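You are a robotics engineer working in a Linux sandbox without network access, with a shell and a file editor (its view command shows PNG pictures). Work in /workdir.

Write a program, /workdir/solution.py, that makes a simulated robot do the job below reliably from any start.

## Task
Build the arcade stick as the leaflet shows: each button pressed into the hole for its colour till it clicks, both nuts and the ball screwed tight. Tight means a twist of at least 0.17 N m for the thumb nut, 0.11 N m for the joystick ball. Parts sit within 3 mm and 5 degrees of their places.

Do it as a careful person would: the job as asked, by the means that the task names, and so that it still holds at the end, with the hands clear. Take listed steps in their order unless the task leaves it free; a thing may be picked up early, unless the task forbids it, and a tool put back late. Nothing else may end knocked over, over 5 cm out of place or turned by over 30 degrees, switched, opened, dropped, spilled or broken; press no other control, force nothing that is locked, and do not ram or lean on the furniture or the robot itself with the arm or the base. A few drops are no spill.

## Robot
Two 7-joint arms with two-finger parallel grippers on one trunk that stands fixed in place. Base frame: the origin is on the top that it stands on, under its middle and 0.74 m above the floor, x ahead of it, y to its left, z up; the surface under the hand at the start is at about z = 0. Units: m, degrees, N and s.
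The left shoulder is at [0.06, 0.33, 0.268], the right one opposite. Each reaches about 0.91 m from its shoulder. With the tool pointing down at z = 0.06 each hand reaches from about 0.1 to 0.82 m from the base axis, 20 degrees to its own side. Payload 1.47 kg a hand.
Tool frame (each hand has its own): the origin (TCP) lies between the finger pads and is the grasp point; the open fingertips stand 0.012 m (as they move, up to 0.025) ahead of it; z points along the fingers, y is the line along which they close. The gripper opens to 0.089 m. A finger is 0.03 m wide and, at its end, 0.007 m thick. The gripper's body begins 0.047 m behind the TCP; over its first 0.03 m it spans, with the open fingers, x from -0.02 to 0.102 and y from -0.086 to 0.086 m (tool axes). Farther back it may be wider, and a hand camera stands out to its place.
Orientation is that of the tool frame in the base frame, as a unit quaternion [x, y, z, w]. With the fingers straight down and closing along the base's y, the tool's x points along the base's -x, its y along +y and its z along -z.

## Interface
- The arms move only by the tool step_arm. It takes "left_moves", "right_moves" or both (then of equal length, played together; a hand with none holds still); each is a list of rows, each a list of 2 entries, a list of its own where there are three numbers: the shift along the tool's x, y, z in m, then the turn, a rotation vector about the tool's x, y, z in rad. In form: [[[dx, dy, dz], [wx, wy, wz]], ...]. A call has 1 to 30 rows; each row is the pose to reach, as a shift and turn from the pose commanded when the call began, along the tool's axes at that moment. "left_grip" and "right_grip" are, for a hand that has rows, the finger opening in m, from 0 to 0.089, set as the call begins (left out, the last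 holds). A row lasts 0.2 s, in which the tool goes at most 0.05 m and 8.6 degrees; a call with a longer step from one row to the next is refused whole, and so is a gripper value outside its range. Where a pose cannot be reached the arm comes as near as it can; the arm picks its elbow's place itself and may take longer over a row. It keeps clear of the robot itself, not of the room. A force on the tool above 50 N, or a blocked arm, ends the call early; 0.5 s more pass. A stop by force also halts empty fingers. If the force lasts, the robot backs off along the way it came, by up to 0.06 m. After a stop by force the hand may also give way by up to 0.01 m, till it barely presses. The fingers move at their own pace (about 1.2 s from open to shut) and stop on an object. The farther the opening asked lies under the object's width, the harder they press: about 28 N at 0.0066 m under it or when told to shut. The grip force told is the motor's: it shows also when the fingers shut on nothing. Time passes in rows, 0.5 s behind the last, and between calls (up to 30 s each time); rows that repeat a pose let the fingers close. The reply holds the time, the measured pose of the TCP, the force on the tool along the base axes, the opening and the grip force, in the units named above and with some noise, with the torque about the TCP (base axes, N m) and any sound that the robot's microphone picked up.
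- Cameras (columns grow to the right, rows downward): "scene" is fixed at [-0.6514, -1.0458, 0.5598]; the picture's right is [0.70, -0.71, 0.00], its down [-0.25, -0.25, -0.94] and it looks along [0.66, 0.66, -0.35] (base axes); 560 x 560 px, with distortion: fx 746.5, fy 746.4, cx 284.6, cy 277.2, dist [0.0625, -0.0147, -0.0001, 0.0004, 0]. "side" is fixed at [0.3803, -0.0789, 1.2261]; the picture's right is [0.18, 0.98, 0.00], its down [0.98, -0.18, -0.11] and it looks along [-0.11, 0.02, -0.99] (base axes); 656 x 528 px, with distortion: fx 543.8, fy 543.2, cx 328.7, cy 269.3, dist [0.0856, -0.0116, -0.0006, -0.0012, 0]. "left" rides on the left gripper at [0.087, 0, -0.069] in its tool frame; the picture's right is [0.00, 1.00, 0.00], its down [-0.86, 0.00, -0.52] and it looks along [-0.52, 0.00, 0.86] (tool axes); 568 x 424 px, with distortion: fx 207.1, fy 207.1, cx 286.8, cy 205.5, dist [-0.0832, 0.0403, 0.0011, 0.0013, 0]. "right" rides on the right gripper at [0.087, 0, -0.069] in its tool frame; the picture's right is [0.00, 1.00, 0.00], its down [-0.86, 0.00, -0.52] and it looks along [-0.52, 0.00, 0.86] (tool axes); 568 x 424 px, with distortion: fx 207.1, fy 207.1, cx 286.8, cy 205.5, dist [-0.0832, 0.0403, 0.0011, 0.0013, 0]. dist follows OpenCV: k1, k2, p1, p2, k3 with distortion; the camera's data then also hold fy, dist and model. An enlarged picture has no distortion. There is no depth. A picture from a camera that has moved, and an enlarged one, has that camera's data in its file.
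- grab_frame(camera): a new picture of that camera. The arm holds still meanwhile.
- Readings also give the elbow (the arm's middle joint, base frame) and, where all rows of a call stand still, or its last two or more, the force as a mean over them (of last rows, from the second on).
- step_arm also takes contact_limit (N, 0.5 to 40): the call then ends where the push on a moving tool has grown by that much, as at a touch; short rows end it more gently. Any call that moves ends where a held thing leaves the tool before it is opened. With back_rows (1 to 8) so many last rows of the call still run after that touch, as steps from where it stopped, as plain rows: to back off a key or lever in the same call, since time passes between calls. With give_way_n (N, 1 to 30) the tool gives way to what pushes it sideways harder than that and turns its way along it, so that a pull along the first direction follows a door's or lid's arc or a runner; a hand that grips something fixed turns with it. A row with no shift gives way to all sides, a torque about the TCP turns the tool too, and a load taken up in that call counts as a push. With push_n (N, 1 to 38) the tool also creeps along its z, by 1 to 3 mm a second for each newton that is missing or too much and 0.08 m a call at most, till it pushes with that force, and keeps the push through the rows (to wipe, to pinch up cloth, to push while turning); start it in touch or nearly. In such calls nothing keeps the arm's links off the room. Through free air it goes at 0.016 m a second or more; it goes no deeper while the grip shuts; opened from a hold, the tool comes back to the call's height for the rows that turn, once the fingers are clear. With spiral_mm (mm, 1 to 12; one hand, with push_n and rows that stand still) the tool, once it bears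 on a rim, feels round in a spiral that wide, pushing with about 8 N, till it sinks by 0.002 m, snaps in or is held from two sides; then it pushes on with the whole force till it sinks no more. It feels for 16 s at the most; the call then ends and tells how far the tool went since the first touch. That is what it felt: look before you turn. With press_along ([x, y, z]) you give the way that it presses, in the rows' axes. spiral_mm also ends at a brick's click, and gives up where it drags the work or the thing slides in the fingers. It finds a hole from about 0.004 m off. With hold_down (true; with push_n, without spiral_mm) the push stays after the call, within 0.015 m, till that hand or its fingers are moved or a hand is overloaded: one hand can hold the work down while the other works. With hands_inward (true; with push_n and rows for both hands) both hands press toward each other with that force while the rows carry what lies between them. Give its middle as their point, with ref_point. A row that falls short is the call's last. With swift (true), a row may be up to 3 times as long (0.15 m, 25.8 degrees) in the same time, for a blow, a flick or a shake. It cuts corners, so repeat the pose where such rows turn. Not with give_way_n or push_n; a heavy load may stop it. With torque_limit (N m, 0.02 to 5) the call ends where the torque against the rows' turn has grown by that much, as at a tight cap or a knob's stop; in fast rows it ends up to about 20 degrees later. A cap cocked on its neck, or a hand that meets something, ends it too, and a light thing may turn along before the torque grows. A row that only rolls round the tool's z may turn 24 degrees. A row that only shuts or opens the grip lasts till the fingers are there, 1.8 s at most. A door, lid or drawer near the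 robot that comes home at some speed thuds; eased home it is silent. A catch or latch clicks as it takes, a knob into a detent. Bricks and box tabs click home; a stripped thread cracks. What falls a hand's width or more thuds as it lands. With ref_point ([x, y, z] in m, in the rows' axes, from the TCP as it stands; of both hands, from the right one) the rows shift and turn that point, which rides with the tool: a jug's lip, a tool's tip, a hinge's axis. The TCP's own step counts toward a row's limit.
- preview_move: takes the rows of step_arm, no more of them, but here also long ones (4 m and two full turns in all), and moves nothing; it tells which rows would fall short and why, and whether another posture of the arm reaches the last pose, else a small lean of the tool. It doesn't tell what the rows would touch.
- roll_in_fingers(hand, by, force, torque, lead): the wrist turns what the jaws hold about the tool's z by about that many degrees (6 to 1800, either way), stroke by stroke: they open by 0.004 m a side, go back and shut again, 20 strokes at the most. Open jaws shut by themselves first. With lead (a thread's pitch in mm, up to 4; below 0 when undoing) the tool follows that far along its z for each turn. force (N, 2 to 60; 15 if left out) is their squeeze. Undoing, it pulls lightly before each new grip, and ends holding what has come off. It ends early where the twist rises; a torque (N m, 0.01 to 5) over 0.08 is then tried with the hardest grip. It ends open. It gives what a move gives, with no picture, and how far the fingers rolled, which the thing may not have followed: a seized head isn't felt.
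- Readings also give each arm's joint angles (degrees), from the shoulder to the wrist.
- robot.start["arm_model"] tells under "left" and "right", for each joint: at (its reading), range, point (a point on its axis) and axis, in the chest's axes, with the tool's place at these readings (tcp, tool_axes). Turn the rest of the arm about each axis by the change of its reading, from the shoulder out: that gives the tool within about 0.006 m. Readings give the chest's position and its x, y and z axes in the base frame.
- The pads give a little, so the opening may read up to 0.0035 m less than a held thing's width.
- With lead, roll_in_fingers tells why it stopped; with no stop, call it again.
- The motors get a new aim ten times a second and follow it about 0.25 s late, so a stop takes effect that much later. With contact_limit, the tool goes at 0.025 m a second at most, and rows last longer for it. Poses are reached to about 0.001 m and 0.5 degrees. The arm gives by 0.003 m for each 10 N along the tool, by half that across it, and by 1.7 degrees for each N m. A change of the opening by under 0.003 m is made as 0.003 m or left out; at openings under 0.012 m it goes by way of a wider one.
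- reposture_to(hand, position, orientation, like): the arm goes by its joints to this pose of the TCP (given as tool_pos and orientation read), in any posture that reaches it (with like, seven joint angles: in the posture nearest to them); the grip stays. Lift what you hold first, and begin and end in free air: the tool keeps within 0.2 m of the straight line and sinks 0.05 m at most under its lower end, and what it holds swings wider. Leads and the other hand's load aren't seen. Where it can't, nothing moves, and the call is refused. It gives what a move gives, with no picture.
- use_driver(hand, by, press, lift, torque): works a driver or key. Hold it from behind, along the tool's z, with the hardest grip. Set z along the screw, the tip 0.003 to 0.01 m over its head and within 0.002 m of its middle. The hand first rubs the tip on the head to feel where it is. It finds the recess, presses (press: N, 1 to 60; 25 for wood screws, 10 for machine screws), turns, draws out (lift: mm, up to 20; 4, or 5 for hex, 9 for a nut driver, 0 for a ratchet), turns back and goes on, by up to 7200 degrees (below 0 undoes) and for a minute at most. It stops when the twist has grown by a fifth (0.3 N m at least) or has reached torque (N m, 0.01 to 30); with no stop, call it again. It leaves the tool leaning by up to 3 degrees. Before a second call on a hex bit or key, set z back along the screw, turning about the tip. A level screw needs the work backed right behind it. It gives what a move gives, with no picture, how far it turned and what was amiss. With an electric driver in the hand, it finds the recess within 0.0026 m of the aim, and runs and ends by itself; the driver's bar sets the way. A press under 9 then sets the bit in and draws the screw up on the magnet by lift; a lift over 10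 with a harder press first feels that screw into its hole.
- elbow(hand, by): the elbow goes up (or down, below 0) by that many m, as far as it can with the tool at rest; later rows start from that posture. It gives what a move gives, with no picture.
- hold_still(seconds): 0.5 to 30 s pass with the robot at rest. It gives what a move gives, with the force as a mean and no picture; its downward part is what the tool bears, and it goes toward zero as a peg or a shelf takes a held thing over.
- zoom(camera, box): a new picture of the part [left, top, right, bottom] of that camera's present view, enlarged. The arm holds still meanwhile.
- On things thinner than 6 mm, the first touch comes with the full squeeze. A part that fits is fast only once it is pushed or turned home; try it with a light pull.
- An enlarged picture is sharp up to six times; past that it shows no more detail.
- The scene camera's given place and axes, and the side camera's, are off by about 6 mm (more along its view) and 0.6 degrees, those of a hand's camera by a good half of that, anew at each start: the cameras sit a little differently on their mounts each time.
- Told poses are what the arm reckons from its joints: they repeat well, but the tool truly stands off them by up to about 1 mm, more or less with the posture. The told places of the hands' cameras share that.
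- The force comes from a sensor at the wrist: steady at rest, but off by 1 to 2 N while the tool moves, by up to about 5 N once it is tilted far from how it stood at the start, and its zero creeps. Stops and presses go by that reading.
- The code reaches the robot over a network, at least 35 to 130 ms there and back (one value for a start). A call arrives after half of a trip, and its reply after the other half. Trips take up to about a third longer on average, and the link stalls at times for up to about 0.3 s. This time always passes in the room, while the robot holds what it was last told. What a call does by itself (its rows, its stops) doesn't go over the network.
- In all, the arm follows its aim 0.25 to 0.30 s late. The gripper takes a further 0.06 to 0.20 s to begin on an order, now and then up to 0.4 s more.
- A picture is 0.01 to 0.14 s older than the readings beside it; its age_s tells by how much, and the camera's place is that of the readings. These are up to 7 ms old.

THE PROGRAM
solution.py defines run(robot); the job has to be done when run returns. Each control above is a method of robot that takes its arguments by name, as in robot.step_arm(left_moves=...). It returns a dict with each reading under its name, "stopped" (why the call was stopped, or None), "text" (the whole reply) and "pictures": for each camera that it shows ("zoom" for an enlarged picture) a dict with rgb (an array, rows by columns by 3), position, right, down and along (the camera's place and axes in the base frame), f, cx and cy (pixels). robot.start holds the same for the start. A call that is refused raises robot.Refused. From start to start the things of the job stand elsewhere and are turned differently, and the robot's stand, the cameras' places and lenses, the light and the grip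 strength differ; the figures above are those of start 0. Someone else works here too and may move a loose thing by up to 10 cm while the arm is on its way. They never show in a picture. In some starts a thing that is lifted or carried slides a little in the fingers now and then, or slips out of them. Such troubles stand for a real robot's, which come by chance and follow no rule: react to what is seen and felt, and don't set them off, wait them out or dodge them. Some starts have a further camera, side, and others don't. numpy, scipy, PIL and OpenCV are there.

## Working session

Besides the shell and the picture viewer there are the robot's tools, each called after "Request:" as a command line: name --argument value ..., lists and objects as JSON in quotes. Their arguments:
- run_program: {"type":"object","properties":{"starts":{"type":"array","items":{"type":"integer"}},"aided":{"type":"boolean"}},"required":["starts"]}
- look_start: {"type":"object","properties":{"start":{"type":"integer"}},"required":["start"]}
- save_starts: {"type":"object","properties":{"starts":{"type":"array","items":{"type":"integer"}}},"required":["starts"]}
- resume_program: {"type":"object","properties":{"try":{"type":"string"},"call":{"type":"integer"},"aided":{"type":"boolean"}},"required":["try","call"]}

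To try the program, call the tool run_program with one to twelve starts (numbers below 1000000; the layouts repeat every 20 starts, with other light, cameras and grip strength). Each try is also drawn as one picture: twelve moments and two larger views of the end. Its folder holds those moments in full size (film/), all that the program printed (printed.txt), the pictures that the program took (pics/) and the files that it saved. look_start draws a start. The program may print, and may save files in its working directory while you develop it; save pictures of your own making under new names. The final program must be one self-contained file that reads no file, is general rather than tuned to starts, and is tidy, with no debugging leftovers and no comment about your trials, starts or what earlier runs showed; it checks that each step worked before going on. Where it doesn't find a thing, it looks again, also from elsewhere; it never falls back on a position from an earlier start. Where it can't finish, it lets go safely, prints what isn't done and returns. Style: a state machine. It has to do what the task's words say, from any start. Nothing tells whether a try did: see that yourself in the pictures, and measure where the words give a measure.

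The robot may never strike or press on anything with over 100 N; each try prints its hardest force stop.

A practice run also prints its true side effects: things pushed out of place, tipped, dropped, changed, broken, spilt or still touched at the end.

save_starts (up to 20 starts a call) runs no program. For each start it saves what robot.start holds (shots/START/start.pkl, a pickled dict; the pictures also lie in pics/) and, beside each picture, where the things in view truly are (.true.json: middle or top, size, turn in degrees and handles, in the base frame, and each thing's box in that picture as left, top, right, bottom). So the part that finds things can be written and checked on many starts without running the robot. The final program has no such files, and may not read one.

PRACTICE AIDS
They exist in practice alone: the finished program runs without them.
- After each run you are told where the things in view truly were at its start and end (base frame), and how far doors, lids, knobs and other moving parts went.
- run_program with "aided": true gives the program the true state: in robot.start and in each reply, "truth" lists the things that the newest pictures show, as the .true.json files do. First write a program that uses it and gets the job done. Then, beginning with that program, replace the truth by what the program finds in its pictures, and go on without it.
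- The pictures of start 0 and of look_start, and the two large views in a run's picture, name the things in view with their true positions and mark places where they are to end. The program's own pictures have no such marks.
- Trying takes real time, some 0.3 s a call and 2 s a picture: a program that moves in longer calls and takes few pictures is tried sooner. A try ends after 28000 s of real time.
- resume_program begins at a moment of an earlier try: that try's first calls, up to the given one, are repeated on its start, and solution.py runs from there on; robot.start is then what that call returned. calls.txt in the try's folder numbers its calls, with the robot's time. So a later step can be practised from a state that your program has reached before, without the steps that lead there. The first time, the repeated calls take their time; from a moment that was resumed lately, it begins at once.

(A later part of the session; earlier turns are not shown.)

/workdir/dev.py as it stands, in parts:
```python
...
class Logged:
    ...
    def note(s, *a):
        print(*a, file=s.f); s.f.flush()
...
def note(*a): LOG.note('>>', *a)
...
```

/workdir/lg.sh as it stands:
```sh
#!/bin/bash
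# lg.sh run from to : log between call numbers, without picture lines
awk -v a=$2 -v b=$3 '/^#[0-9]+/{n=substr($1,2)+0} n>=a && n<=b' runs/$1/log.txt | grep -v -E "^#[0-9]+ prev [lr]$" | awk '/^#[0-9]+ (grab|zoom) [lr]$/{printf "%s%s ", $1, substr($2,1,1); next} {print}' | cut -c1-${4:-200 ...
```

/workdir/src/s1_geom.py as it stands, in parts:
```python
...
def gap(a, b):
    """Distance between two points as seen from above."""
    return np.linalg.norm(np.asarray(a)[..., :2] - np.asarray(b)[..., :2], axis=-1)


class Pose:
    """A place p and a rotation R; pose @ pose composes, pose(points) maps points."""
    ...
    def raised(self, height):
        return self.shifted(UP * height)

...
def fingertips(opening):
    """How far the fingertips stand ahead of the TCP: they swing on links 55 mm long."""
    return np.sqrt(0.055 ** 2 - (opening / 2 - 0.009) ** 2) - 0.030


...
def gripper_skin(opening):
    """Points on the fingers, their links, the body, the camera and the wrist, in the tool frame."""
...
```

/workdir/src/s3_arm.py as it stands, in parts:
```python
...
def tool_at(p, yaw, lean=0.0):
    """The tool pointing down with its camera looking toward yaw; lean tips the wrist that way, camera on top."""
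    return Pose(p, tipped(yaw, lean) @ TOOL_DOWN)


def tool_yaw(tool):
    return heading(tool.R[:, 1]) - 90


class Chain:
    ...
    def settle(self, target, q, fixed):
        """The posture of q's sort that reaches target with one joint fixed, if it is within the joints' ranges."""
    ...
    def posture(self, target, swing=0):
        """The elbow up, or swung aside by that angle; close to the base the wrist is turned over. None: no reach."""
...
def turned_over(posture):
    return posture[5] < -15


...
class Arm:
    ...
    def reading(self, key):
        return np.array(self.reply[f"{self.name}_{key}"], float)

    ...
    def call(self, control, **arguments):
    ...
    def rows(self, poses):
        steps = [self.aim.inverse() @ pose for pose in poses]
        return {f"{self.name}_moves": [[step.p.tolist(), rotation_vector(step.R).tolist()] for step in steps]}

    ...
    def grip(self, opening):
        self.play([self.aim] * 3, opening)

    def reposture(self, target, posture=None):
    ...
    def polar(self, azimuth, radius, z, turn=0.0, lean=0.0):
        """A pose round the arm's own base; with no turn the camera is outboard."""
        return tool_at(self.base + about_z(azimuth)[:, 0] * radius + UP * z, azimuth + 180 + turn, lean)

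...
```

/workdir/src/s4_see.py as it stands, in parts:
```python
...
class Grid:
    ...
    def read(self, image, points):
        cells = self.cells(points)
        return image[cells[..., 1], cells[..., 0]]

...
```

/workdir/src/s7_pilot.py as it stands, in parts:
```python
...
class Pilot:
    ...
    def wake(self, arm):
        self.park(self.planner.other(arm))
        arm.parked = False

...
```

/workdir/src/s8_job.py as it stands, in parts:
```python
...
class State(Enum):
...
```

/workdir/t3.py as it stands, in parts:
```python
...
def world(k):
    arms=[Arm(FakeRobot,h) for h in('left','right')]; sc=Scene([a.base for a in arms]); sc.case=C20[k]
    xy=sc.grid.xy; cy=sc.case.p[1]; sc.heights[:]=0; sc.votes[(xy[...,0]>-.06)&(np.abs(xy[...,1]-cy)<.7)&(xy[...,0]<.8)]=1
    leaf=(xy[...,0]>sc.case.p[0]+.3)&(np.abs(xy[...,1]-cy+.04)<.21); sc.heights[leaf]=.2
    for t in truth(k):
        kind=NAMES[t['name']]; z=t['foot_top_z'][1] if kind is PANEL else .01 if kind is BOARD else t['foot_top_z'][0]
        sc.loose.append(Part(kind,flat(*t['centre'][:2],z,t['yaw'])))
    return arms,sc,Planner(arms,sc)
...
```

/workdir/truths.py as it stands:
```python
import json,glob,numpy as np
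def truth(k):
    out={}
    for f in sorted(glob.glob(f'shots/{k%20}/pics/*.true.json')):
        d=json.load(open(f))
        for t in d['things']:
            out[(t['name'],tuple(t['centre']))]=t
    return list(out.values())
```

```bash
cd /workdir; python3 - <<'E'
from truths import truth
import numpy as np
for s in range(20):
    out=[]
    for t in truth(s):
        p=t['centre']; r=min(np.hypot(p[0]-.06,p[1]-.33),np.hypot(p[0]-.06,p[1]+.33))
        if r<.15: out.append((t['name'][:12],round(r*1e3)))
    print(s,out,end=' | ')
E
echo; (python3 t3.py 0 1 2 3 4 5 6 7 8 9 > my/p0.txt & python3 t3.py 10 11 12 13 14 15 16 17 18 19 > my/p1.txt; wait); cat my/p0.txt my/p1.txt
```

```text
0 [('purple arcad', 147)] | 1 [('purple arcad', 129), ('orange arcad', 131)] | 2 [] | 3 [('white arcade', 103)] | 4 [] | 5 [('teal arcade ', 115), ('orange arcad', 138), ('white arcade', 119)] | 6 [('teal arcade ', 96)] | 7 [] | 8 [('teal arcade ', 142)] | 9 [('orange arcad', 126), ('teal arcade ', 109), ('purple arcad', 109)] | 10 [('purple arcad', 107), ('white arcade', 116)] | 11 [] | 12 [] | 13 [] | 14 [] | 15 [] | 16 [('white arcade', 118)] | 17 [('thumb nut', 98)] | 18 [('white arcade', 113)] | 19 [('start button', 122)] | 
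0 6s boa:l1 joy:r0 pan:r3[57,98,w18] thu:r1 thu:r1 sta:r1 ora:r1 tea:l1 whi:l1 pur:r1 tea:r1 pur:r5 ora:r3 whi:r5 sle:r1 was:r4
1 9s boa:l0 joy:l2 pan:l5[78,-177,w18] thu:l1 thu:r1 sta:l1 ora:r2 tea:l1 whi:l1 pur:r1 tea:l4 pur:l*6/l2 ora:r*7/l3 whi:l5 sle:l5 was:l7
2 6s boa:l1 joy:l2 pan:l4[114,-174,w53] thu:l1 thu:l2 sta:l1 ora:l1 tea:l1 whi:l1 pur:r1 tea:l*5/l1 pur:l3 ora:l3 whi:r3 sle:l1 was:l6
3 9s boa:l0 joy:l2 pan:l4[51,125,w13] thu:l1 thu:l1 sta:l3 ora:r4 tea:l1 whi:r1 pur:r1 tea:r5 pur:r3 ora:r5 whi:r*7/r3 sle:l2 was:l7
4 9s boa:l1 joy:l0 pan:l4[116,-174,w53] thu:l1 thu:l5 sta:l3 ora:l1 tea:l1 whi:l1 pur:r1 tea:l1 pur:r3 ora:r3 whi:r5 sle:r*3l0 was:l4
5 9s boa:l1 joy:r0 pan:r3[79,114,w53] thu:r2 thu:r5 sta:l1 ora:r1 tea:r1 whi:r1 pur:r1 tea:l*9/l1 pur:r3 ora:r6 whi:r*7/r3 sle:r3 was:r4
6 8s boa:l0 joy:l2 pan:l5[83,-177,w18] thu:l4 thu:l5 sta:l2 ora:l1 tea:l1 whi:r1 pur:r1 tea:l*6/l2 pur:l2 ora:l3 whi:l4 sle:l2 was:l7
7 5s boa:l0 joy:l0 pan:l5[-153,-75,w40] thu:r1 thu:r1 sta:r1 ora:r2 tea:l1 whi:r1 pur:r1 tea:l1 pur:r3 ora:r5 whi:r3 sle:r2 was:r4
8 8s boa:l1 joy:l0 pan:l4[102,-157,w53] thu:l1 thu:l5 sta:l2 ora:l1 tea:l1 whi:r1 pur:r1 tea:r4 pur:r5 ora:r4 whi:l3 sle:l1 was:r5
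9 7s boa:r1 joy:r0 pan:l3[-90,-57,w40] thu:r1 thu:r3 sta:r1 ora:r1 tea:r1 whi:r1 pur:r2 tea:r*5/r1 pur:r*6/r2 ora:r*7/r3 whi:r4 sle:r0 was:r4
10 8s boa:l0 joy:l2 pan:l5[90,-177,w18] thu:l1 thu:l2 sta:l1 ora:l1 tea:r1 whi:r3 pur:r1 tea:l2 pur:r*6/l2 ora:r4 whi:l*7/l3 sle:l3 was:l6
11 8s boa:r1 joy:r1 pan:r3[84,133,w53] thu:r1 thu:r8 sta:r1 ora:r1 tea:r1 whi:r1 pur:r1 tea:r2 pur:r4 ora:r8 whi:r7 sle:r1 was:r4
12 5s boa:l0 joy:l2 pan:l4[72,135,w13] thu:l1 thu:r1 sta:r1 ora:r1 tea:l1 whi:r1 pur:l1 tea:r4 pur:r2 ora:r3 whi:r3 sle:l1 was:r4
13 8s boa:l1 joy:l0 pan:l4[43,127,w13] thu:l1 thu:r1 sta:l1 ora:r1 tea:l1 whi:r1 pur:r1 tea:r1 pur:r6 ora:l4 whi:r4 sle:l1 was:r5
14 5s boa:l1 joy:l1 pan:l4[45,108,w13] thu:l1 thu:l1 sta:l1 ora:l3 tea:l1 whi:l1 pur:r1 tea:l1 pur:l2 ora:r4 whi:l3 sle:l1 was:l5
15 7s boa:l1 joy:l0 pan:l4[47,108,w13] thu:l1 thu:r1 sta:l2 ora:l1 tea:l1 whi:l1 pur:l2 tea:l1 pur:r5 ora:l5 whi:l5 sle:r*3l0 was:l5
16 8s boa:l1 joy:l0 pan:l4[132,-157,w53] thu:l3 thu:r1 sta:l1 ora:l1 tea:r1 whi:r3 pur:l1 tea:r1 pur:l3 ora:l6 whi:l*7/l3 sle:l1 was:r5
17 7s boa:l1 joy:l0 pan:l4[43,127,w13] thu:r*5/l1 thu:r*5/l1 sta:l1 ora:r1 tea:l1 whi:r1 pur:r1 tea:l1 pur:r2 ora:l3 whi:r7 sle:l0 was:r5
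18 6s boa:l1 joy:l0 pan:l4[61,127,w13] thu:l1 thu:r1 sta:l2 ora:r1 tea:r1 whi:r3 pur:r1 tea:l1 pur:r4 ora:r3 whi:r*7/r3 sle:r7 was:r5
19 7s boa:l0 joy:l1 pan:l4[52,127,w13] thu:l1 thu:r1 sta:r*5/l1 ora:r1 tea:r1 whi:l1 pur:r1 tea:r4 pur:r2 ora:r3 whi:r5 sle:l0 was:r5
```

```bash
cd /workdir && cat build.py; cat h2.py | head -30; grep -n "HOOK" -B6 -A8 dev.py
```

```text
"""build.py dev|final [run_dir call [hook.py]]: concatenates the sources into solution.py"""
import sys,glob,pickle,base64,zlib,os
mode=sys.argv[1]
hooks=[a for a in sys.argv[2:] if a.endswith('.py')]; args=[a for a in sys.argv[2:] if not a.endswith('.py')]
s=''.join(open(f).read() for f in sorted(glob.glob('src/s*.py'))+([] if mode=='final' else ['dev.py'])+hooks)
if args:
    d=args[0].rstrip('/'); st={'call':int(args[1])}
    first=sorted(glob.glob('runs/*_start'+d.split('_start')[1]+'/start.pkl'))[-1]
    st['start']=pickle.loads(zlib.decompress(open(first,'rb').read()))
    st['state']=open(f'{d}/state{int(args[1]):04d}.pkl','rb').read()
    s=s.replace('STATE = None','STATE = pickle.loads(zlib.decompress(base64.b64decode(%r)))'%base64.b64encode(zlib.compress(pickle.dumps(st))))
open('solution.py','w').write(s); compile(s,'solution.py','exec'); print(len(s.split('\n')),'lines')

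def HOOK(job):
    parts = [p for p in job.scene.loose if p.kind in SMALL_KINDS and p.kind is not DUST_WASHER and gap(p.pose.p, job.arms[1].base) > 0.2]
    for n, part in enumerate(parts):
      for H in (6, 10, 15, 22):
        try:
            arm = job.arms[1]
            rest = job.planner.rest_for(part, arm, arm) if H == 6 else flat(*part.pose.p[:2])
            moves = [m for m in job.planner.moves(part, rest, False, [arm]) if m.grasp.can_seat]
            job.move, job.part = moves[0], part
            part.pose, job.goal = job.move.start, job.move.goal
            if H == 6: job.approach(); job.locate()
            else: arm.move((part.pose @ job.move.grasp.tool).raised(0.012))
            job.scene.loose.remove(part)
            arm.feel(part.pose @ job.move.grasp.tool, 6); arm.grip(0); job.grip = job.move.grasp.tool
            end = job.target @ job.grip
            d = unit(np.cross(UP, end.p - arm.base)) * 0.016 * (1 if H in (6, 15) else -1)
            if H == 6:
                arm.move(arm.aim.raised(0.03)); job.pilot.travel(arm, end.shifted(-2 * d), H * MM, 0, (part, job.grip))
            else: arm.move(arm.aim.raised(H * MM))
            at = job.held.p
            arm.play([arm.aim.shifted(d * k) for k in (1, 2, 3, 4)], (part.kind.opening + 15) * MM)
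            job.grip = None
            arm.move(arm.aim.raised(0.06))
            v = arm.zoom(at * [1, 1, 0] + d * 2, 0.05)
            fits = [fit_model(part.kind.model, flat(*(at + d * k)[:2]), [v], freedom((8, 8, 1), (0, 0, 0)), 8 * MM) for k in (0.5, 1.2, 2)]
            f = max(fits, key=lambda f: f.count)
            note('DROP', part.kind.name, H, 'went', mm(f.pose.p - at * [1, 1, 0]), f'sup {f.support:.2f} pic {LOG.n}')
            part = Part(part.kind, f.pose); job.scene.add(part)
            if f.support < 0.7: break
85-    if not STATE:
86-        st = {k: v for k, v in robot.start.items() if k != 'truth'}; st['pictures'] = {h: {**st['pictures'][h], 'rgb': st['pictures'][h]['rgb']*0} for h in ('left', 'right')}
87-        open('start.pkl', 'wb').write(zlib.compress(pickle.dumps(st)))
88-    try:
89-        if STATE: JOB = Loader(io.BytesIO(zlib.decompress(STATE['state']))).load()
90-        else: JOB = Job(r)
91:        HOOK(JOB)
92-        JOB.run()
93-    except Exception: print(traceback.format_exc()[-900:]); r.note(traceback.format_exc())
94-    finally:
95-        pickle.dump(PICS, open('pics.pkl', 'wb'))
96-        pickle.dump(({a.name: (a.mount, a.gains) for a in JOB.arms}, (JOB.scene.case.p, JOB.scene.case.R)), open('cal.pkl', 'wb'))
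97-        print(f'calls {r.n} time {r.t:.0f}s cpu {time.process_time():.0f}s hues', JOB.scout.hues)
98:def HOOK(job): pass
```

```bash
cd /workdir && cat > h1.py <<'E'

def HOOK(job):
    arm = job.arms[1]
    job.pilot.wake(arm)
    arm.grip(0.053)
    for side in (0, 1):
      start = arm.polar(50, 0.15 if side else 0.26, 0.2, 0)
      q = arm.chain.settle(start, [0, -20, 0, 160, 155, -35, 0], 4) if side else None
      arm.reposture(start, q)
      note('q', arm.reading('joint angles'))
      for lean in (0, -8, -15, -22, -30):
        line = f'RES side {side} lean {lean}: '
        for r in (0.095, 0.11, 0.125):
            for turn in (0, 35, -35, 70, -70):
                p = arm.polar(50, r, 0.0227, turn)
                T = tool_at(p.p, tool_yaw(p), lean) @ Pose([-0.008 * (lean != 0), 0, 0.007 - fingertips(0.033)])
                text = arm.call('preview_move', **arm.rows([T.raised(0.15), T.raised(0.07), T]))['text']
                line += '+' if 'fall short' not in text else 'n' if 'no clear posture' in text else 'o' if 'another posture' in text else '?'
                if (r, turn) == (0.11, 0): note(lean, text[:400])
            line += ' '
        print(line)
    job.state = State.DONE
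E
python3 build.py dev h1.py
```

```text
2495 lines
```

Request:
run_program --starts '[2]'

```text
start 2: the program crashed; ended at 22 s after 154 calls; force stops 0; side effects: none; picture: runs/035_start2/film.png
truly, at the start (base frame, m): circuit board middle [0.479, 0.474, 0.019], turned -164.0 degrees; joystick unit middle [0.514, 0.357, 0.039], turned -65.0 degrees; button panel middle [0.219, 0.598, 0.026], turned -81.0 degrees; shaft sleeve middle [0.523, 0.031, 0.015], turned -67.0 degrees; dust washer middle [0.45, -0.153, 0.019], turned -91.0 degrees; thumb nut middle [0.382, -0.137, 0.007], turned 82.0 degrees; thumb nut middle [0.525, 0.197, 0.007], turned 8.0 degrees; orange arcade button middle [0.245, -0.046, 0.015], turned -171.0 degrees; teal arcade button middle [0.133, -0.158, 0.015], turned -66.0 degrees; white arcade button middle [0.216, 0.051, 0.015], turned 109.0 degrees; purple arcade button middle [0.518, 0.076, 0.015], turned -173.0 degrees; teal arcade button middle [0.259, -0.151, 0.015], turned -5.0 degrees; purple arcade button middle [0.545, -0.206, 0.015], turned 169.0 degrees; orange arcade button middle [0.428, 0.167, 0.015], turned -21.0 degrees; white arcade button middle [0.358, -0.061, 0.015], turned -116.0 degrees; start button middle [0.389, 0.054, 0.015], turned -178.0 degrees
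truly, at the end (base frame, m): circuit board middle [0.479, 0.474, 0.019], turned -164.0 degrees; joystick unit middle [0.514, 0.357, 0.039], turned -65.0 degrees; button panel middle [0.219, 0.598, 0.026], turned -81.0 degrees; shaft sleeve middle [0.523, 0.031, 0.015], turned -67.0 degrees; dust washer middle [0.45, -0.153, 0.019], turned -91.0 degrees; thumb nut middle [0.382, -0.137, 0.007], turned 82.0 degrees; thumb nut middle [0.525, 0.197, 0.007], turned 8.0 degrees; orange arcade button middle [0.245, -0.046, 0.015], turned -171.0 degrees; teal arcade button middle [0.133, -0.158, 0.015], turned -66.0 degrees; white arcade button middle [0.216, 0.051, 0.015], turned 109.0 degrees; purple arcade button middle [0.518, 0.076, 0.015], turned -173.0 degrees; teal arcade button middle [0.259, -0.151, 0.015], turned -5.0 degrees; purple arcade button middle [0.545, -0.206, 0.015], turned 169.0 degrees; orange arcade button middle [0.428, 0.167, 0.015], turned -21.0 degrees; white arcade button middle [0.358, -0.061, 0.015], turned -116.0 degrees; start button middle [0.389, 0.054, 0.015], turned -178.0 degrees
RES side 0 lean 0: nnnnn nnnnn ooonn 
RES side 0 lean -8: nnnnn nnnnn ooonn 
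RES side 0 lean -15: nnnnn +onnn +++nn 
RES side 0 lean -22: nnnnn +onnn ++++n 
RES side 0 lean -30: nnnnn ++nnn ++++n 
RES side 1 lean 0: nnnnn nnnnn o++nn 
RES side 1 lean -8: nnnnn nnnnn +++nn 
RES side 1 lean -15: nnnnn +onnn +++nn 
RES side 1 lean -22: nnnnn +onnn +++on 
RES side 1 lean -30: nnnnn +onnn +++on 
Traceback (most recent call last):
  File "solution.py", line 2470, in run
    pickle.dump(({a.name: (a.mount, a.gains) for a in JOB.arms}, (JOB.scene.case.p, JOB.scene.case.R)), open('cal.pkl', 'wb'))
                                                                  ^^^^^^^^^^^^^^^^
AttributeError: 'NoneType' object has no attribute 'p'
```

```bash
cd /workdir && ./lg.sh 034_start86 615 642 200 | head -32; grep -E "^>> +(0|-8|-15|-22|-30) " runs/035_start2/log.txt | head -3 | cut -c1-420; sed -i 's/        pickle.dump(({a.name: (a.mount, a.gains) for a in JOB.arms}, (JOB.scene.case.p/        if JOB.scene.case is not None: pickle.dump(({a.name: (a.mount, a.gains) for a in JOB.arms}, (JOB.scene.case.p/' dev.py
```

```text
#615z >>  fit check purple button [253.5 105.2  29.8] yaw -103.9 tilt 0.0 moved [-0.2  0.4  1. ] sup 0.86 n 50
== CHOOSE after #615 
== APPROACH after #615 teal button left cost 6.5 seats False swing 0.0 from [ 61.3 232.2  -3.2] yaw 90.0 tilt 0.0 to [ 70. 120.   0.] yaw 106.1 tilt 0.0
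#617 1046s step r  p 229.2,51.3,199.7 q 45,-8,20,130,3,58,-13 F 0,0,0 w 31.4/0 hardest press of base, trunk or arm so far: 55 N
#618 1049s repo r  p 220.2,-675.0,329.5 q -66,-19,1,120,0,80,-0 F 0,-0,0 w 31.4/0 hardest press of base, trunk or arm so far: 55 N
#619 1051s step l grip=0.053 p 261.9,651.8,330.2 q -57,-19,-0,119,0,80,-0 F 0,-0,0 w 53.1/0 hardest press of base, trunk or arm so far: 55 N
#620 1054s repo l  p 62.9,70.1,199.8 q 86,-13,3,135,0,88,-1 F 1,0,1 w 53.1/0 hardest press of base, trunk or arm so far: 55 N
#622 1057s step l  p 61.2,223.2,124.6 q 87,-42,3,169,1,83,-2 F 1,-0,1 w 53.1/0 hardest press of base, trunk or arm so far: 55 N
== LOCATE after #622 
#623g #624z >>  fit locate teal button [ 63.3 235.   -1.6] yaw 90.0 tilt 0.0 moved [ 2.9 -1.9  1.6] sup 0.94 n 80
#625 1062s step l lim=8 p 62.8,226.6,71.4 q 86,-32,4,174,1,68,-2 F 1,-1,1 w 53.1/0 hardest press of base, trunk or arm so far: 55 N
#626z >>  fit locate teal button [ 63.3 234.5  -1. ] yaw 90.0 tilt 0.0 moved [-0.5  0.   0.6] sup 0.89 n 154
== PICK after #626 
#627 1065s step l lim=6 p 63.0,226.0,36.5 q 86,-22,4,175,1,57,-2 F 1,-0,1 w 53.1/0 hardest press of base, trunk or arm so far: 55 N
#628 1066s step l grip=0.0 p 62.9,226.1,37.2 q 86,-22,4,175,2,57,-2 F 1,-1,2 w 32.7/28 hardest press of base, trunk or arm so far: 55 N
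#629 1068s step l lim=12 p 63.4,225.5,43.5 q 86,-24,4,175,2,59,-2 F 1,-0,1 w 32.7/28 hardest press of base, trunk or arm so far: 55 N
#630z >>  fit measure_grip teal button [ 62.7 235.    5.4] yaw 90.2 tilt 0.0 moved [ 0.8  0.7 -0.2] sup 0.62 n 38
>>  fit measure_grip teal button [ 62.9 236.6   5. ] yaw 90.2 tilt 2.0 moved [ 2.3  0.5 -0.6] sup 0.59 n 36
== CARRY after #630 
#632 1071s step l  p 73.3,111.3,51.9 q 80,-3,3,153,5,60,5 F 1,-0,1 w 32.7/28 hardest press of base, trunk or arm so far: 55 N
== SET_DOWN after #632 
#633 1073s step l lim=4 p 73.1,111.4,37.1 q 80,0,3,153,5,56,5 F 1,-0,2 w 32.7/28 hardest press of base, trunk or arm so far: 55 N stopped in row 2 (left hand): TOUCH
#634 1075s step l grip=0.0397 p 73.1,111.4,37.0 q 80,0,3,153,5,56,5 F 1,-0,0 w 39.6/0 hardest press of base, trunk or arm so far: 55 N
#635 1076s step l  p 73.2,111.2,82.1 q 79,-8,4,152,5,66,5 F 1,-0,1 w 39.6/0 hardest press of base, trunk or arm so far: 55 N
== SEARCH after #635 
#637 1078s step l  p 75.5,70.5,200.1 q 78,-13,5,135,5,88,6 F 1,0,0 w 39.6/0 hardest press of base, trunk or arm so far: 55 N
#638 1080s repo l  p 71.9,71.1,199.8 q 85,-43,2,157,1,65,-1 F 0,-1,1 w 39.6/0 hardest press of base, trunk or arm so far: 55 N
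#639g #640z >>  add teal button [ 70.7 119.3  -0.9] yaw 0.0 tilt 0.0
#641z #642z == CHOOSE after #642 
== APPROACH after #642 teal button left cost 2.6 seats True swing 0.0 from [ 70.7 119.3  -0.9] yaw 120.0 tilt 0.0 to [201.8 218.1  28.9] yaw 1.1 tilt 0.0
>> 0 right hand would fall short: row 1, 2, 3 (row 1: the arm would meet the robot's body; short by 0.016 m and 0.0 degrees; no clear posture reaches the last pose from here; it does with the tool turned by [-15.0, -1.0, 0.0] degrees about the base axes)
>> -8 right hand would fall short: row 1, 2, 3 (row 1: the arm would meet the robot's body; short by 0.01 m and 0.0 degrees; no clear posture reaches the last pose from here; it does with the tool turned by [-15.0, -1.0, 1.0] degrees about the base axes)
>> -15 every row is in reach
```

```bash
cd /workdir && cat > t1.py <<'E'
exec(open('t3.py').read().split("if __name__")[0])
arms,sc,pl=world(2); arm=arms[1]
R=dict(zip((0,-8,-15,-22,-30),['nnnnn nnnnn ooonn','nnnnn nnnnn ooonn','nnnnn +onnn +++nn','nnnnn +onnn ++++n','nnnnn ++nnn ++++n']))
for lean in R:
    line=f'{lean:4d} '
    for i,r in enumerate((0.095, 0.11, 0.125)):
        for k,turn in enumerate((0, 35, -35, 70, -70)):
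            p = arm.polar(50, r, 0.0227, turn)
            T = tool_at(p.p, tool_yaw(p), lean) @ Pose([-0.008 * (lean != 0), 0, 0.007 - fingertips(0.033)])
            pts=T(gripper_skin(.053)); 
            # box of the body as told
            body=T(np.array([[x,y,z] for x in np.linspace(-.02,.02,5) for y in np.linspace(-.086,.086,9) for z in (-.047,-.077)]))
            ax=T(np.array([[0,0,z] for z in (-.05,-.1)]))
            line+=f"{R[lean].split()[i][k]}{gap(pts,arm.base).min()*1e3:3.0f}/{gap(ax[0],arm.base)*1e3:3.0f}/{gap(ax[1],arm.base)*1e3:3.0f} "
        line+='\n     '
    print(line.rstrip())
E
python3 t1.py
```

```text
   0 n 50/ 95/ 95 n 41/ 95/ 95 n 41/ 95/ 95 n 30/ 95/ 95 n 30/ 95/ 95 
     n 64/110/110 n 55/110/110 n 55/110/110 n 44/110/110 n 44/110/110 
     o 79/125/125 o 70/125/125 o 70/125/125 n 58/125/125 n 58/125/125
  -8 n 57/ 96/103 n 42/ 96/102 n 42/ 96/102 n 28/ 96/ 98 n 28/ 96/ 98 
     n 72/111/118 n 57/111/117 n 57/111/117 n 42/111/113 n 42/111/113 
     o 87/126/133 o 71/126/132 o 71/126/132 n 56/126/128 n 56/126/128
 -15 n 66/105/118 n 51/103/114 n 51/103/114 n 31/ 99/105 n 31/ 99/105 
     + 81/120/133 o 65/118/129 n 65/118/129 n 45/114/120 n 45/114/120 
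     + 96/135/148 + 79/133/144 + 79/133/144 n 59/129/134 n 59/129/134
 -22 n 76/113/132 n 59/110/127 n 59/110/127 n 35/102/113 n 35/102/113 
     + 91/128/147 o 74/125/142 n 74/125/142 n 48/117/127 n 48/117/127 
     +105/143/162 + 88/140/156 + 88/140/156 + 61/132/142 n 61/132/142
 -30 n 78/122/147 n 60/118/141 n 60/118/141 n 39/107/123 n 39/107/123 
     + 92/137/162 + 74/133/155 n 74/133/155 n 52/122/137 n 52/122/137 
     +106/152/177 + 89/148/170 + 89/148/170 + 65/137/151 n 65/137/151
```

```bash
cd /workdir && ls -d runs/*start{31,51,71} ; for r in $(ls -d runs/*start{31,51,71}); do grep -H "== APPROACH.*thumb nut" $r/log.txt | tail -1 | cut -c1-220; done
```

```text
runs/010_start31
runs/022_start51
runs/027_start71grep: runs/010_start31/log.txt: No such file or directory
```

```bash
cd /workdir; ls runs/027_start71 | head -5; grep -c . runs/027_start71/log.txt; grep -E "^==|TROUBLE" runs/027_start71/log.txt | cut -c1-170 | tail -12
```

```text
cal.pkl
calls.txt
film
film.png
log.txt
404
!! TROUBLE locate the joystick is not where it was
== RECOVER after #122 
== CHOOSE after #128 
== APPROACH after #128 joystick left cost 1.4 seats True swing 0.0 from [ 460.1 -107.3    0.3] yaw 21.9 tilt 0.0 to [ 240.3 -115.6    8.3] yaw 89.8 tilt 0.0
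== LOCATE after #134 
== PICK after #137 
== CARRY after #141 
!! TROUBLE carry the left hand was stopped short: stopped in row 17 (left hand): the held thing left the tool; the commanded pose is now the measured one
== RECOVER after #143 foot [ 0.5  0.1 49.9]
== CHOOSE after #148 
== SEARCH after #148 
== STOP after #338 
```

```bash
cd /workdir && cat > h1.py <<'E'

def HOOK(job):
    arm = job.arms[1]
    job.pilot.wake(arm)
    for opening in (0.0345, 0.053):
      arm.grip(opening)
      for r in (0.12, 0.128, 0.14, 0.16):
        start = arm.polar(3, r, 0.09, 0)
        try: arm.reposture(arm.polar(3, r, 0.2, 0), arm.chain.posture(start))
        except Trouble as e: print(r, e); continue
        for z in (0.08, 0.045):
          line = f'RES {opening} r {r} z {z} q {arm.reading("joint angles").round()}: '
          for sign in (1, -1):
            path = [arm.polar(3, r, z, sign * t) for t in range(0, 151, 10)]
            text = arm.call('preview_move', **arm.rows(path))['text']
            line += ' | ' + text[11:90]
          print(line)
    job.state = State.DONE
E
python3 build.py dev h1.py
```

```text
2491 lines
```

Request:
run_program --starts '[2]'

```text
start 2: the program ran to its end; ended at 8 s after 11 calls; force stops 0; side effects: none; picture: runs/036_start2/film.png
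truly, at the start (base frame, m): circuit board middle [0.479, 0.474, 0.019], turned -164.0 degrees; joystick unit middle [0.514, 0.357, 0.039], turned -65.0 degrees; button panel middle [0.219, 0.598, 0.026], turned -81.0 degrees; shaft sleeve middle [0.523, 0.031, 0.015], turned -67.0 degrees; dust washer middle [0.45, -0.153, 0.019], turned -91.0 degrees; thumb nut middle [0.382, -0.137, 0.007], turned 82.0 degrees; thumb nut middle [0.525, 0.197, 0.007], turned 8.0 degrees; orange arcade button middle [0.245, -0.046, 0.015], turned -171.0 degrees; teal arcade button middle [0.133, -0.158, 0.015], turned -66.0 degrees; white arcade button middle [0.216, 0.051, 0.015], turned 109.0 degrees; purple arcade button middle [0.518, 0.076, 0.015], turned -173.0 degrees; teal arcade button middle [0.259, -0.151, 0.015], turned -5.0 degrees; purple arcade button middle [0.545, -0.206, 0.015], turned 169.0 degrees; orange arcade button middle [0.428, 0.167, 0.015], turned -21.0 degrees; white arcade button middle [0.358, -0.061, 0.015], turned -116.0 degrees; start button middle [0.389, 0.054, 0.015], turned -178.0 degrees
truly, at the end (base frame, m): circuit board middle [0.479, 0.474, 0.019], turned -164.0 degrees; joystick unit middle [0.514, 0.357, 0.039], turned -65.0 degrees; button panel middle [0.219, 0.598, 0.026], turned -81.0 degrees; shaft sleeve middle [0.523, 0.031, 0.015], turned -67.0 degrees; dust washer middle [0.45, -0.153, 0.019], turned -91.0 degrees; thumb nut middle [0.382, -0.137, 0.007], turned 82.0 degrees; thumb nut middle [0.525, 0.197, 0.007], turned 8.0 degrees; orange arcade button middle [0.245, -0.046, 0.015], turned -171.0 degrees; teal arcade button middle [0.133, -0.158, 0.015], turned -66.0 degrees; white arcade button middle [0.216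, 0.051, 0.015], turned 109.0 degrees; purple arcade button middle [0.518, 0.076, 0.015], turned -173.0 degrees; teal arcade button middle [0.259, -0.151, 0.015], turned -5.0 degrees; purple arcade button middle [0.545, -0.206, 0.015], turned 169.0 degrees; orange arcade button middle [0.428, 0.167, 0.015], turned -21.0 degrees; white arcade button middle [0.358, -0.061, 0.015], turned -116.0 degrees; start button middle [0.389, 0.054, 0.015], turned -178.0 degrees
0.12 reposture_to was refused: it found no way there; nothing moved
0.128 reposture_to was refused: it found no way there; nothing moved
0.14 reposture_to was refused: it found no way there; nothing moved
0.16 reposture_to was refused: it found no way there; nothing moved
0.12 reposture_to was refused: it found no way there; nothing moved
0.128 reposture_to was refused: it found no way there; nothing moved
0.14 reposture_to was refused: it found no way there; nothing moved
0.16 reposture_to was refused: it found no way there; nothing moved
calls 11 time 7s cpu 0s hues None
```

```bash
cd /workdir && python3 - <<'E'
s=open('h1.py').read()
s=s.replace("        try: arm.reposture(arm.polar(3, r, 0.2, 0), arm.chain.posture(start))","        arm.reposture(arm.polar(3, 0.26, 0.2, 0))\n        try: arm.reposture(arm.polar(3, r, 0.2, 0), arm.chain.posture(start))")
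s=s.replace("print(r, e)","print(r, e, arm.chain.posture(start))")
open('h1.py','w').write(s)
E
python3 build.py dev h1.py; cat runs/036_start2/log.txt | head -8 | cut -c1-200
```

```text
2492 lines
#1 4s repo l  p 440.1,330.7,330.1 q 0,-19,-0,119,-0,80,0 F 0,-0,0 w 88.8/0 
#2 6s step r grip=0.0345 p 382.4,-84.7,339.5 q 46,-14,-8,114,-2,81,-141 F 0,0,0 w 35.2/0 
#3 reposture_to right REFUSED it found no way there; nothing moved
#4 reposture_to right REFUSED it found no way there; nothing moved
#5 reposture_to right REFUSED it found no way there; nothing moved
#6 reposture_to right REFUSED it found no way there; nothing moved
#7 7s step r grip=0.053 p 382.4,-84.7,339.4 q 46,-14,-8,114,-2,81,-141 F 0,-0,-0 w 52.8/0 
#8 reposture_to right REFUSED it found no way there; nothing moved
```

Request:
run_program --starts '[2]'

```text
start 2: the program ran to its end; ended at 17 s after 19 calls; force stops 0; side effects: none; picture: runs/037_start2/film.png
truly, at the start (base frame, m): circuit board middle [0.479, 0.474, 0.019], turned -164.0 degrees; joystick unit middle [0.514, 0.357, 0.039], turned -65.0 degrees; button panel middle [0.219, 0.598, 0.026], turned -81.0 degrees; shaft sleeve middle [0.523, 0.031, 0.015], turned -67.0 degrees; dust washer middle [0.45, -0.153, 0.019], turned -91.0 degrees; thumb nut middle [0.382, -0.137, 0.007], turned 82.0 degrees; thumb nut middle [0.525, 0.197, 0.007], turned 8.0 degrees; orange arcade button middle [0.245, -0.046, 0.015], turned -171.0 degrees; teal arcade button middle [0.133, -0.158, 0.015], turned -66.0 degrees; white arcade button middle [0.216, 0.051, 0.015], turned 109.0 degrees; purple arcade button middle [0.518, 0.076, 0.015], turned -173.0 degrees; teal arcade button middle [0.259, -0.151, 0.015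], turned -5.0 degrees; purple arcade button middle [0.545, -0.206, 0.015], turned 169.0 degrees; orange arcade button middle [0.428, 0.167, 0.015], turned -21.0 degrees; white arcade button middle [0.358, -0.061, 0.015], turned -116.0 degrees; start button middle [0.389, 0.054, 0.015], turned -178.0 degrees
truly, at the end (base frame, m): circuit board middle [0.479, 0.474, 0.019], turned -164.0 degrees; joystick unit middle [0.514, 0.357, 0.039], turned -65.0 degrees; button panel middle [0.219, 0.598, 0.026], turned -81.0 degrees; shaft sleeve middle [0.523, 0.031, 0.015], turned -67.0 degrees; dust washer middle [0.45, -0.153, 0.019], turned -91.0 degrees; thumb nut middle [0.382, -0.137, 0.007], turned 82.0 degrees; thumb nut middle [0.525, 0.197, 0.007], turned 8.0 degrees; orange arcade button middle [0.245, -0.046, 0.015], turned -171.0 degrees; teal arcade button middle [0.133, -0.158, 0.015], turned -66.0 degrees; white arcade button middle [0.216, 0.051, 0.015], turned 109.0 degrees; purple arcade button middle [0.518, 0.076, 0.015], turned -173.0 degrees; teal arcade button middle [0.259, -0.151, 0.015], turned -5.0 degrees; purple arcade button middle [0.545, -0.206, 0.015], turned 169.0 degrees; orange arcade button middle [0.428, 0.167, 0.015], turned -21.0 degrees; white arcade button middle [0.358, -0.061, 0.015], turned -116.0 degrees; start button middle [0.389, 0.054, 0.015], turned -178.0 degrees
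0.12 reposture_to was refused: it found no way there; nothing moved [ -46.32515431  -33.76185849   31.63092404  168.87032596 -155.
  -43.59148627  139.13795647]
0.128 reposture_to was refused: it found no way there; nothing moved [ -46.7883027   -31.68552868   33.1367975   167.34564546 -155.
  -42.79058434  140.38140289]
0.14 reposture_to was refused: it found no way there; nothing moved [ -48.0826994   -28.84781265   35.73798317  165.05702622 -155.
  -41.81995458  141.98428413]
0.16 reposture_to was refused: it found no way there; nothing moved [ -51.80477     -24.77499704   41.12771759  161.22590828 -155.
  -40.70842556  144.14378139]
0.12 reposture_to was refused: it found no way there; nothing moved [ -46.32515431  -33.76185849   31.63092404  168.87032596 -155.
  -43.59148627  139.13795647]
0.128 reposture_to was refused: it found no way there; nothing moved [ -46.7883027   -31.68552868   33.1367975   167.34564546 -155.
  -42.79058434  140.38140289]
0.14 reposture_to was refused: it found no way there; nothing moved [ -48.0826994   -28.84781265   35.73798317  165.05702622 -155.
  -41.81995458  141.98428413]
0.16 reposture_to was refused: it found no way there; nothing moved [ -51.80477     -24.77499704   41.12771759  161.22590828 -155.
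  -40.70842556  144.14378139]
calls 19 time 17s cpu 1s hues None
```

```bash
cd /workdir && grep "repo" runs/035_start2/log.txt | cut -c1-150; cat > h1.py <<'E'

def HOOK(job):
    for arm, azs in ((job.arms[1], (3, 50, -40)), (job.arms[0], (-3,))):
      job.pilot.wake(arm)
      arm.grip(0.0345)
      for az in azs:
        for r in (0.128, 0.16):
          line = f'RES {arm.name} az {az} r {r}: '
          for turn in (0, 50, 80, -50, -80):
            for side in (1, -1):
              arm.reposture(arm.polar(az, 0.26, 0.2, turn))
              q = arm.chain.settle(arm.polar(az, r, 0.09, turn), [0, -20, 0, 160, side * 155, -35, 0], 4)
              if q is None: line += '-'; continue
              try:
                arm.reposture(arm.polar(az, r, 0.2, turn), q); line += 'T' if turned_over(arm.reading('joint angles')) else 'N'
              except Trouble as e: line += 'x'
            line += ' '
          print(line)
    job.state = State.DONE
E
python3 build.py dev h1.py
```

```text
#1 4s repo l  p 440.1,330.5,330.2 q 0,-19,0,119,-0,80,0 F -0,0,0 w 88.8/0 
#3 9s repo r  p 227.1,-130.9,199.5 q 49,-43,1,157,1,65,-1 F 0,-0,-0 w 52.8/0 
#79 17s repo r  p 156.9,-214.9,200.2 q 111,-46,-33,153,155,-69,-134 F 0,-0,-0 w 52.8/0 
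2492 lines
```

Request:
run_program --starts '[2]'

```text
start 2: the program ran to its end; ended at 290 s after 116 calls; force stops 0; side effects: none; picture: runs/038_start2/film.png
truly, at the start (base frame, m): circuit board middle [0.479, 0.474, 0.019], turned -164.0 degrees; joystick unit middle [0.514, 0.357, 0.039], turned -65.0 degrees; button panel middle [0.219, 0.598, 0.026], turned -81.0 degrees; shaft sleeve middle [0.523, 0.031, 0.015], turned -67.0 degrees; dust washer middle [0.45, -0.153, 0.019], turned -91.0 degrees; thumb nut middle [0.382, -0.137, 0.007], turned 82.0 degrees; thumb nut middle [0.525, 0.197, 0.007], turned 8.0 degrees; orange arcade button middle [0.245, -0.046, 0.015], turned -171.0 degrees; teal arcade button middle [0.133, -0.158, 0.015], turned -66.0 degrees; white arcade button middle [0.216, 0.051, 0.015], turned 109.0 degrees; purple arcade button middle [0.518, 0.076, 0.015], turned -173.0 degrees; teal arcade button middle [0.259, -0.151, 0.015], turned -5.0 degrees; purple arcade button middle [0.545, -0.206, 0.015], turned 169.0 degrees; orange arcade button middle [0.428, 0.167, 0.015], turned -21.0 degrees; white arcade button middle [0.358, -0.061, 0.015], turned -116.0 degrees; start button middle [0.389, 0.054, 0.015], turned -178.0 degrees
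truly, at the end (base frame, m): circuit board middle [0.479, 0.474, 0.019], turned -164.0 degrees; joystick unit middle [0.514, 0.357, 0.039], turned -65.0 degrees; button panel middle [0.219, 0.598, 0.026], turned -81.0 degrees; shaft sleeve middle [0.523, 0.031, 0.015], turned -67.0 degrees; dust washer middle [0.45, -0.153, 0.019], turned -91.0 degrees; thumb nut middle [0.382, -0.137, 0.007], turned 82.0 degrees; thumb nut middle [0.525, 0.197, 0.007], turned 8.0 degrees; orange arcade button middle [0.245, -0.046, 0.015], turned -171.0 degrees; teal arcade button middle [0.133, -0.158, 0.015], turned -66.0 degrees; white arcade button middle [0.216, 0.051, 0.015], turned 109.0 degrees; purple arcade button middle [0.518, 0.076, 0.015], turned -173.0 degrees; teal arcade button middle [0.259, -0.151, 0.015], turned -5.0 degrees; purple arcade button middle [0.545, -0.206, 0.015], turned 169.0 degrees; orange arcade button middle [0.428, 0.167, 0.015], turned -21.0 degrees; white arcade button middle [0.358, -0.061, 0.015], turned -116.0 degrees; start button middle [0.389, 0.054, 0.015], turned -178.0 degrees
RES right az 3 r 0.128: xx -x xx T- xx 
RES right az 3 r 0.16: Tx Tx Tx TT TT 
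RES right az 50 r 0.128: xx -x xx T- xx 
RES right az 50 r 0.16: Tx Tx Tx TT TT 
RES right az -40 r 0.128: xx -x xx T- xx 
RES right az -40 r 0.16: Tx Tx Tx TT TT 
withdraw
    if not any(self.follow(arm, goal, 0.0, load) for goal in (hub, above)):
           ~~~^^^^^^^^^^^^^^^^^^^^^^^^^^^^^^^^^^^^^^^^^^^^^^^^^^^^^^^^^^^^
  File "solution.py", line 1689, in <genexpr>
    if not any(self.follow(arm, goal, 0.0, load) for goal in (hub, above)):
               ~~~~~~~~~~~^^^^^^^^^^^^^^^^^^^^^^
  File "solution.py", line 1677, in follow
    for path in self.router.routes(arm, target.raised(height), load):
                ~~~~~~~~~~~~~~~~~~^^^^^^^^^^^^^^^^^^^^^^^^^^^^^^^^^^
  File "solution.py", line 1596, in routes
    skin, tops = gripper_skin(arm.width), self.scene.tops(but=part)
                                          ~~~~~~~~~~~~~~~^^^^^^^^^^
  File "solution.py", line 1375, in tops
    skins = [pose(solid.skin()) for pose, solids in self.bodies(but) for solid in solids]
             ~~~~^^^^^^^^^^^^^^
TypeError: 'NoneType' object is not callable

calls 116 time 290s cpu 1s hues None
```

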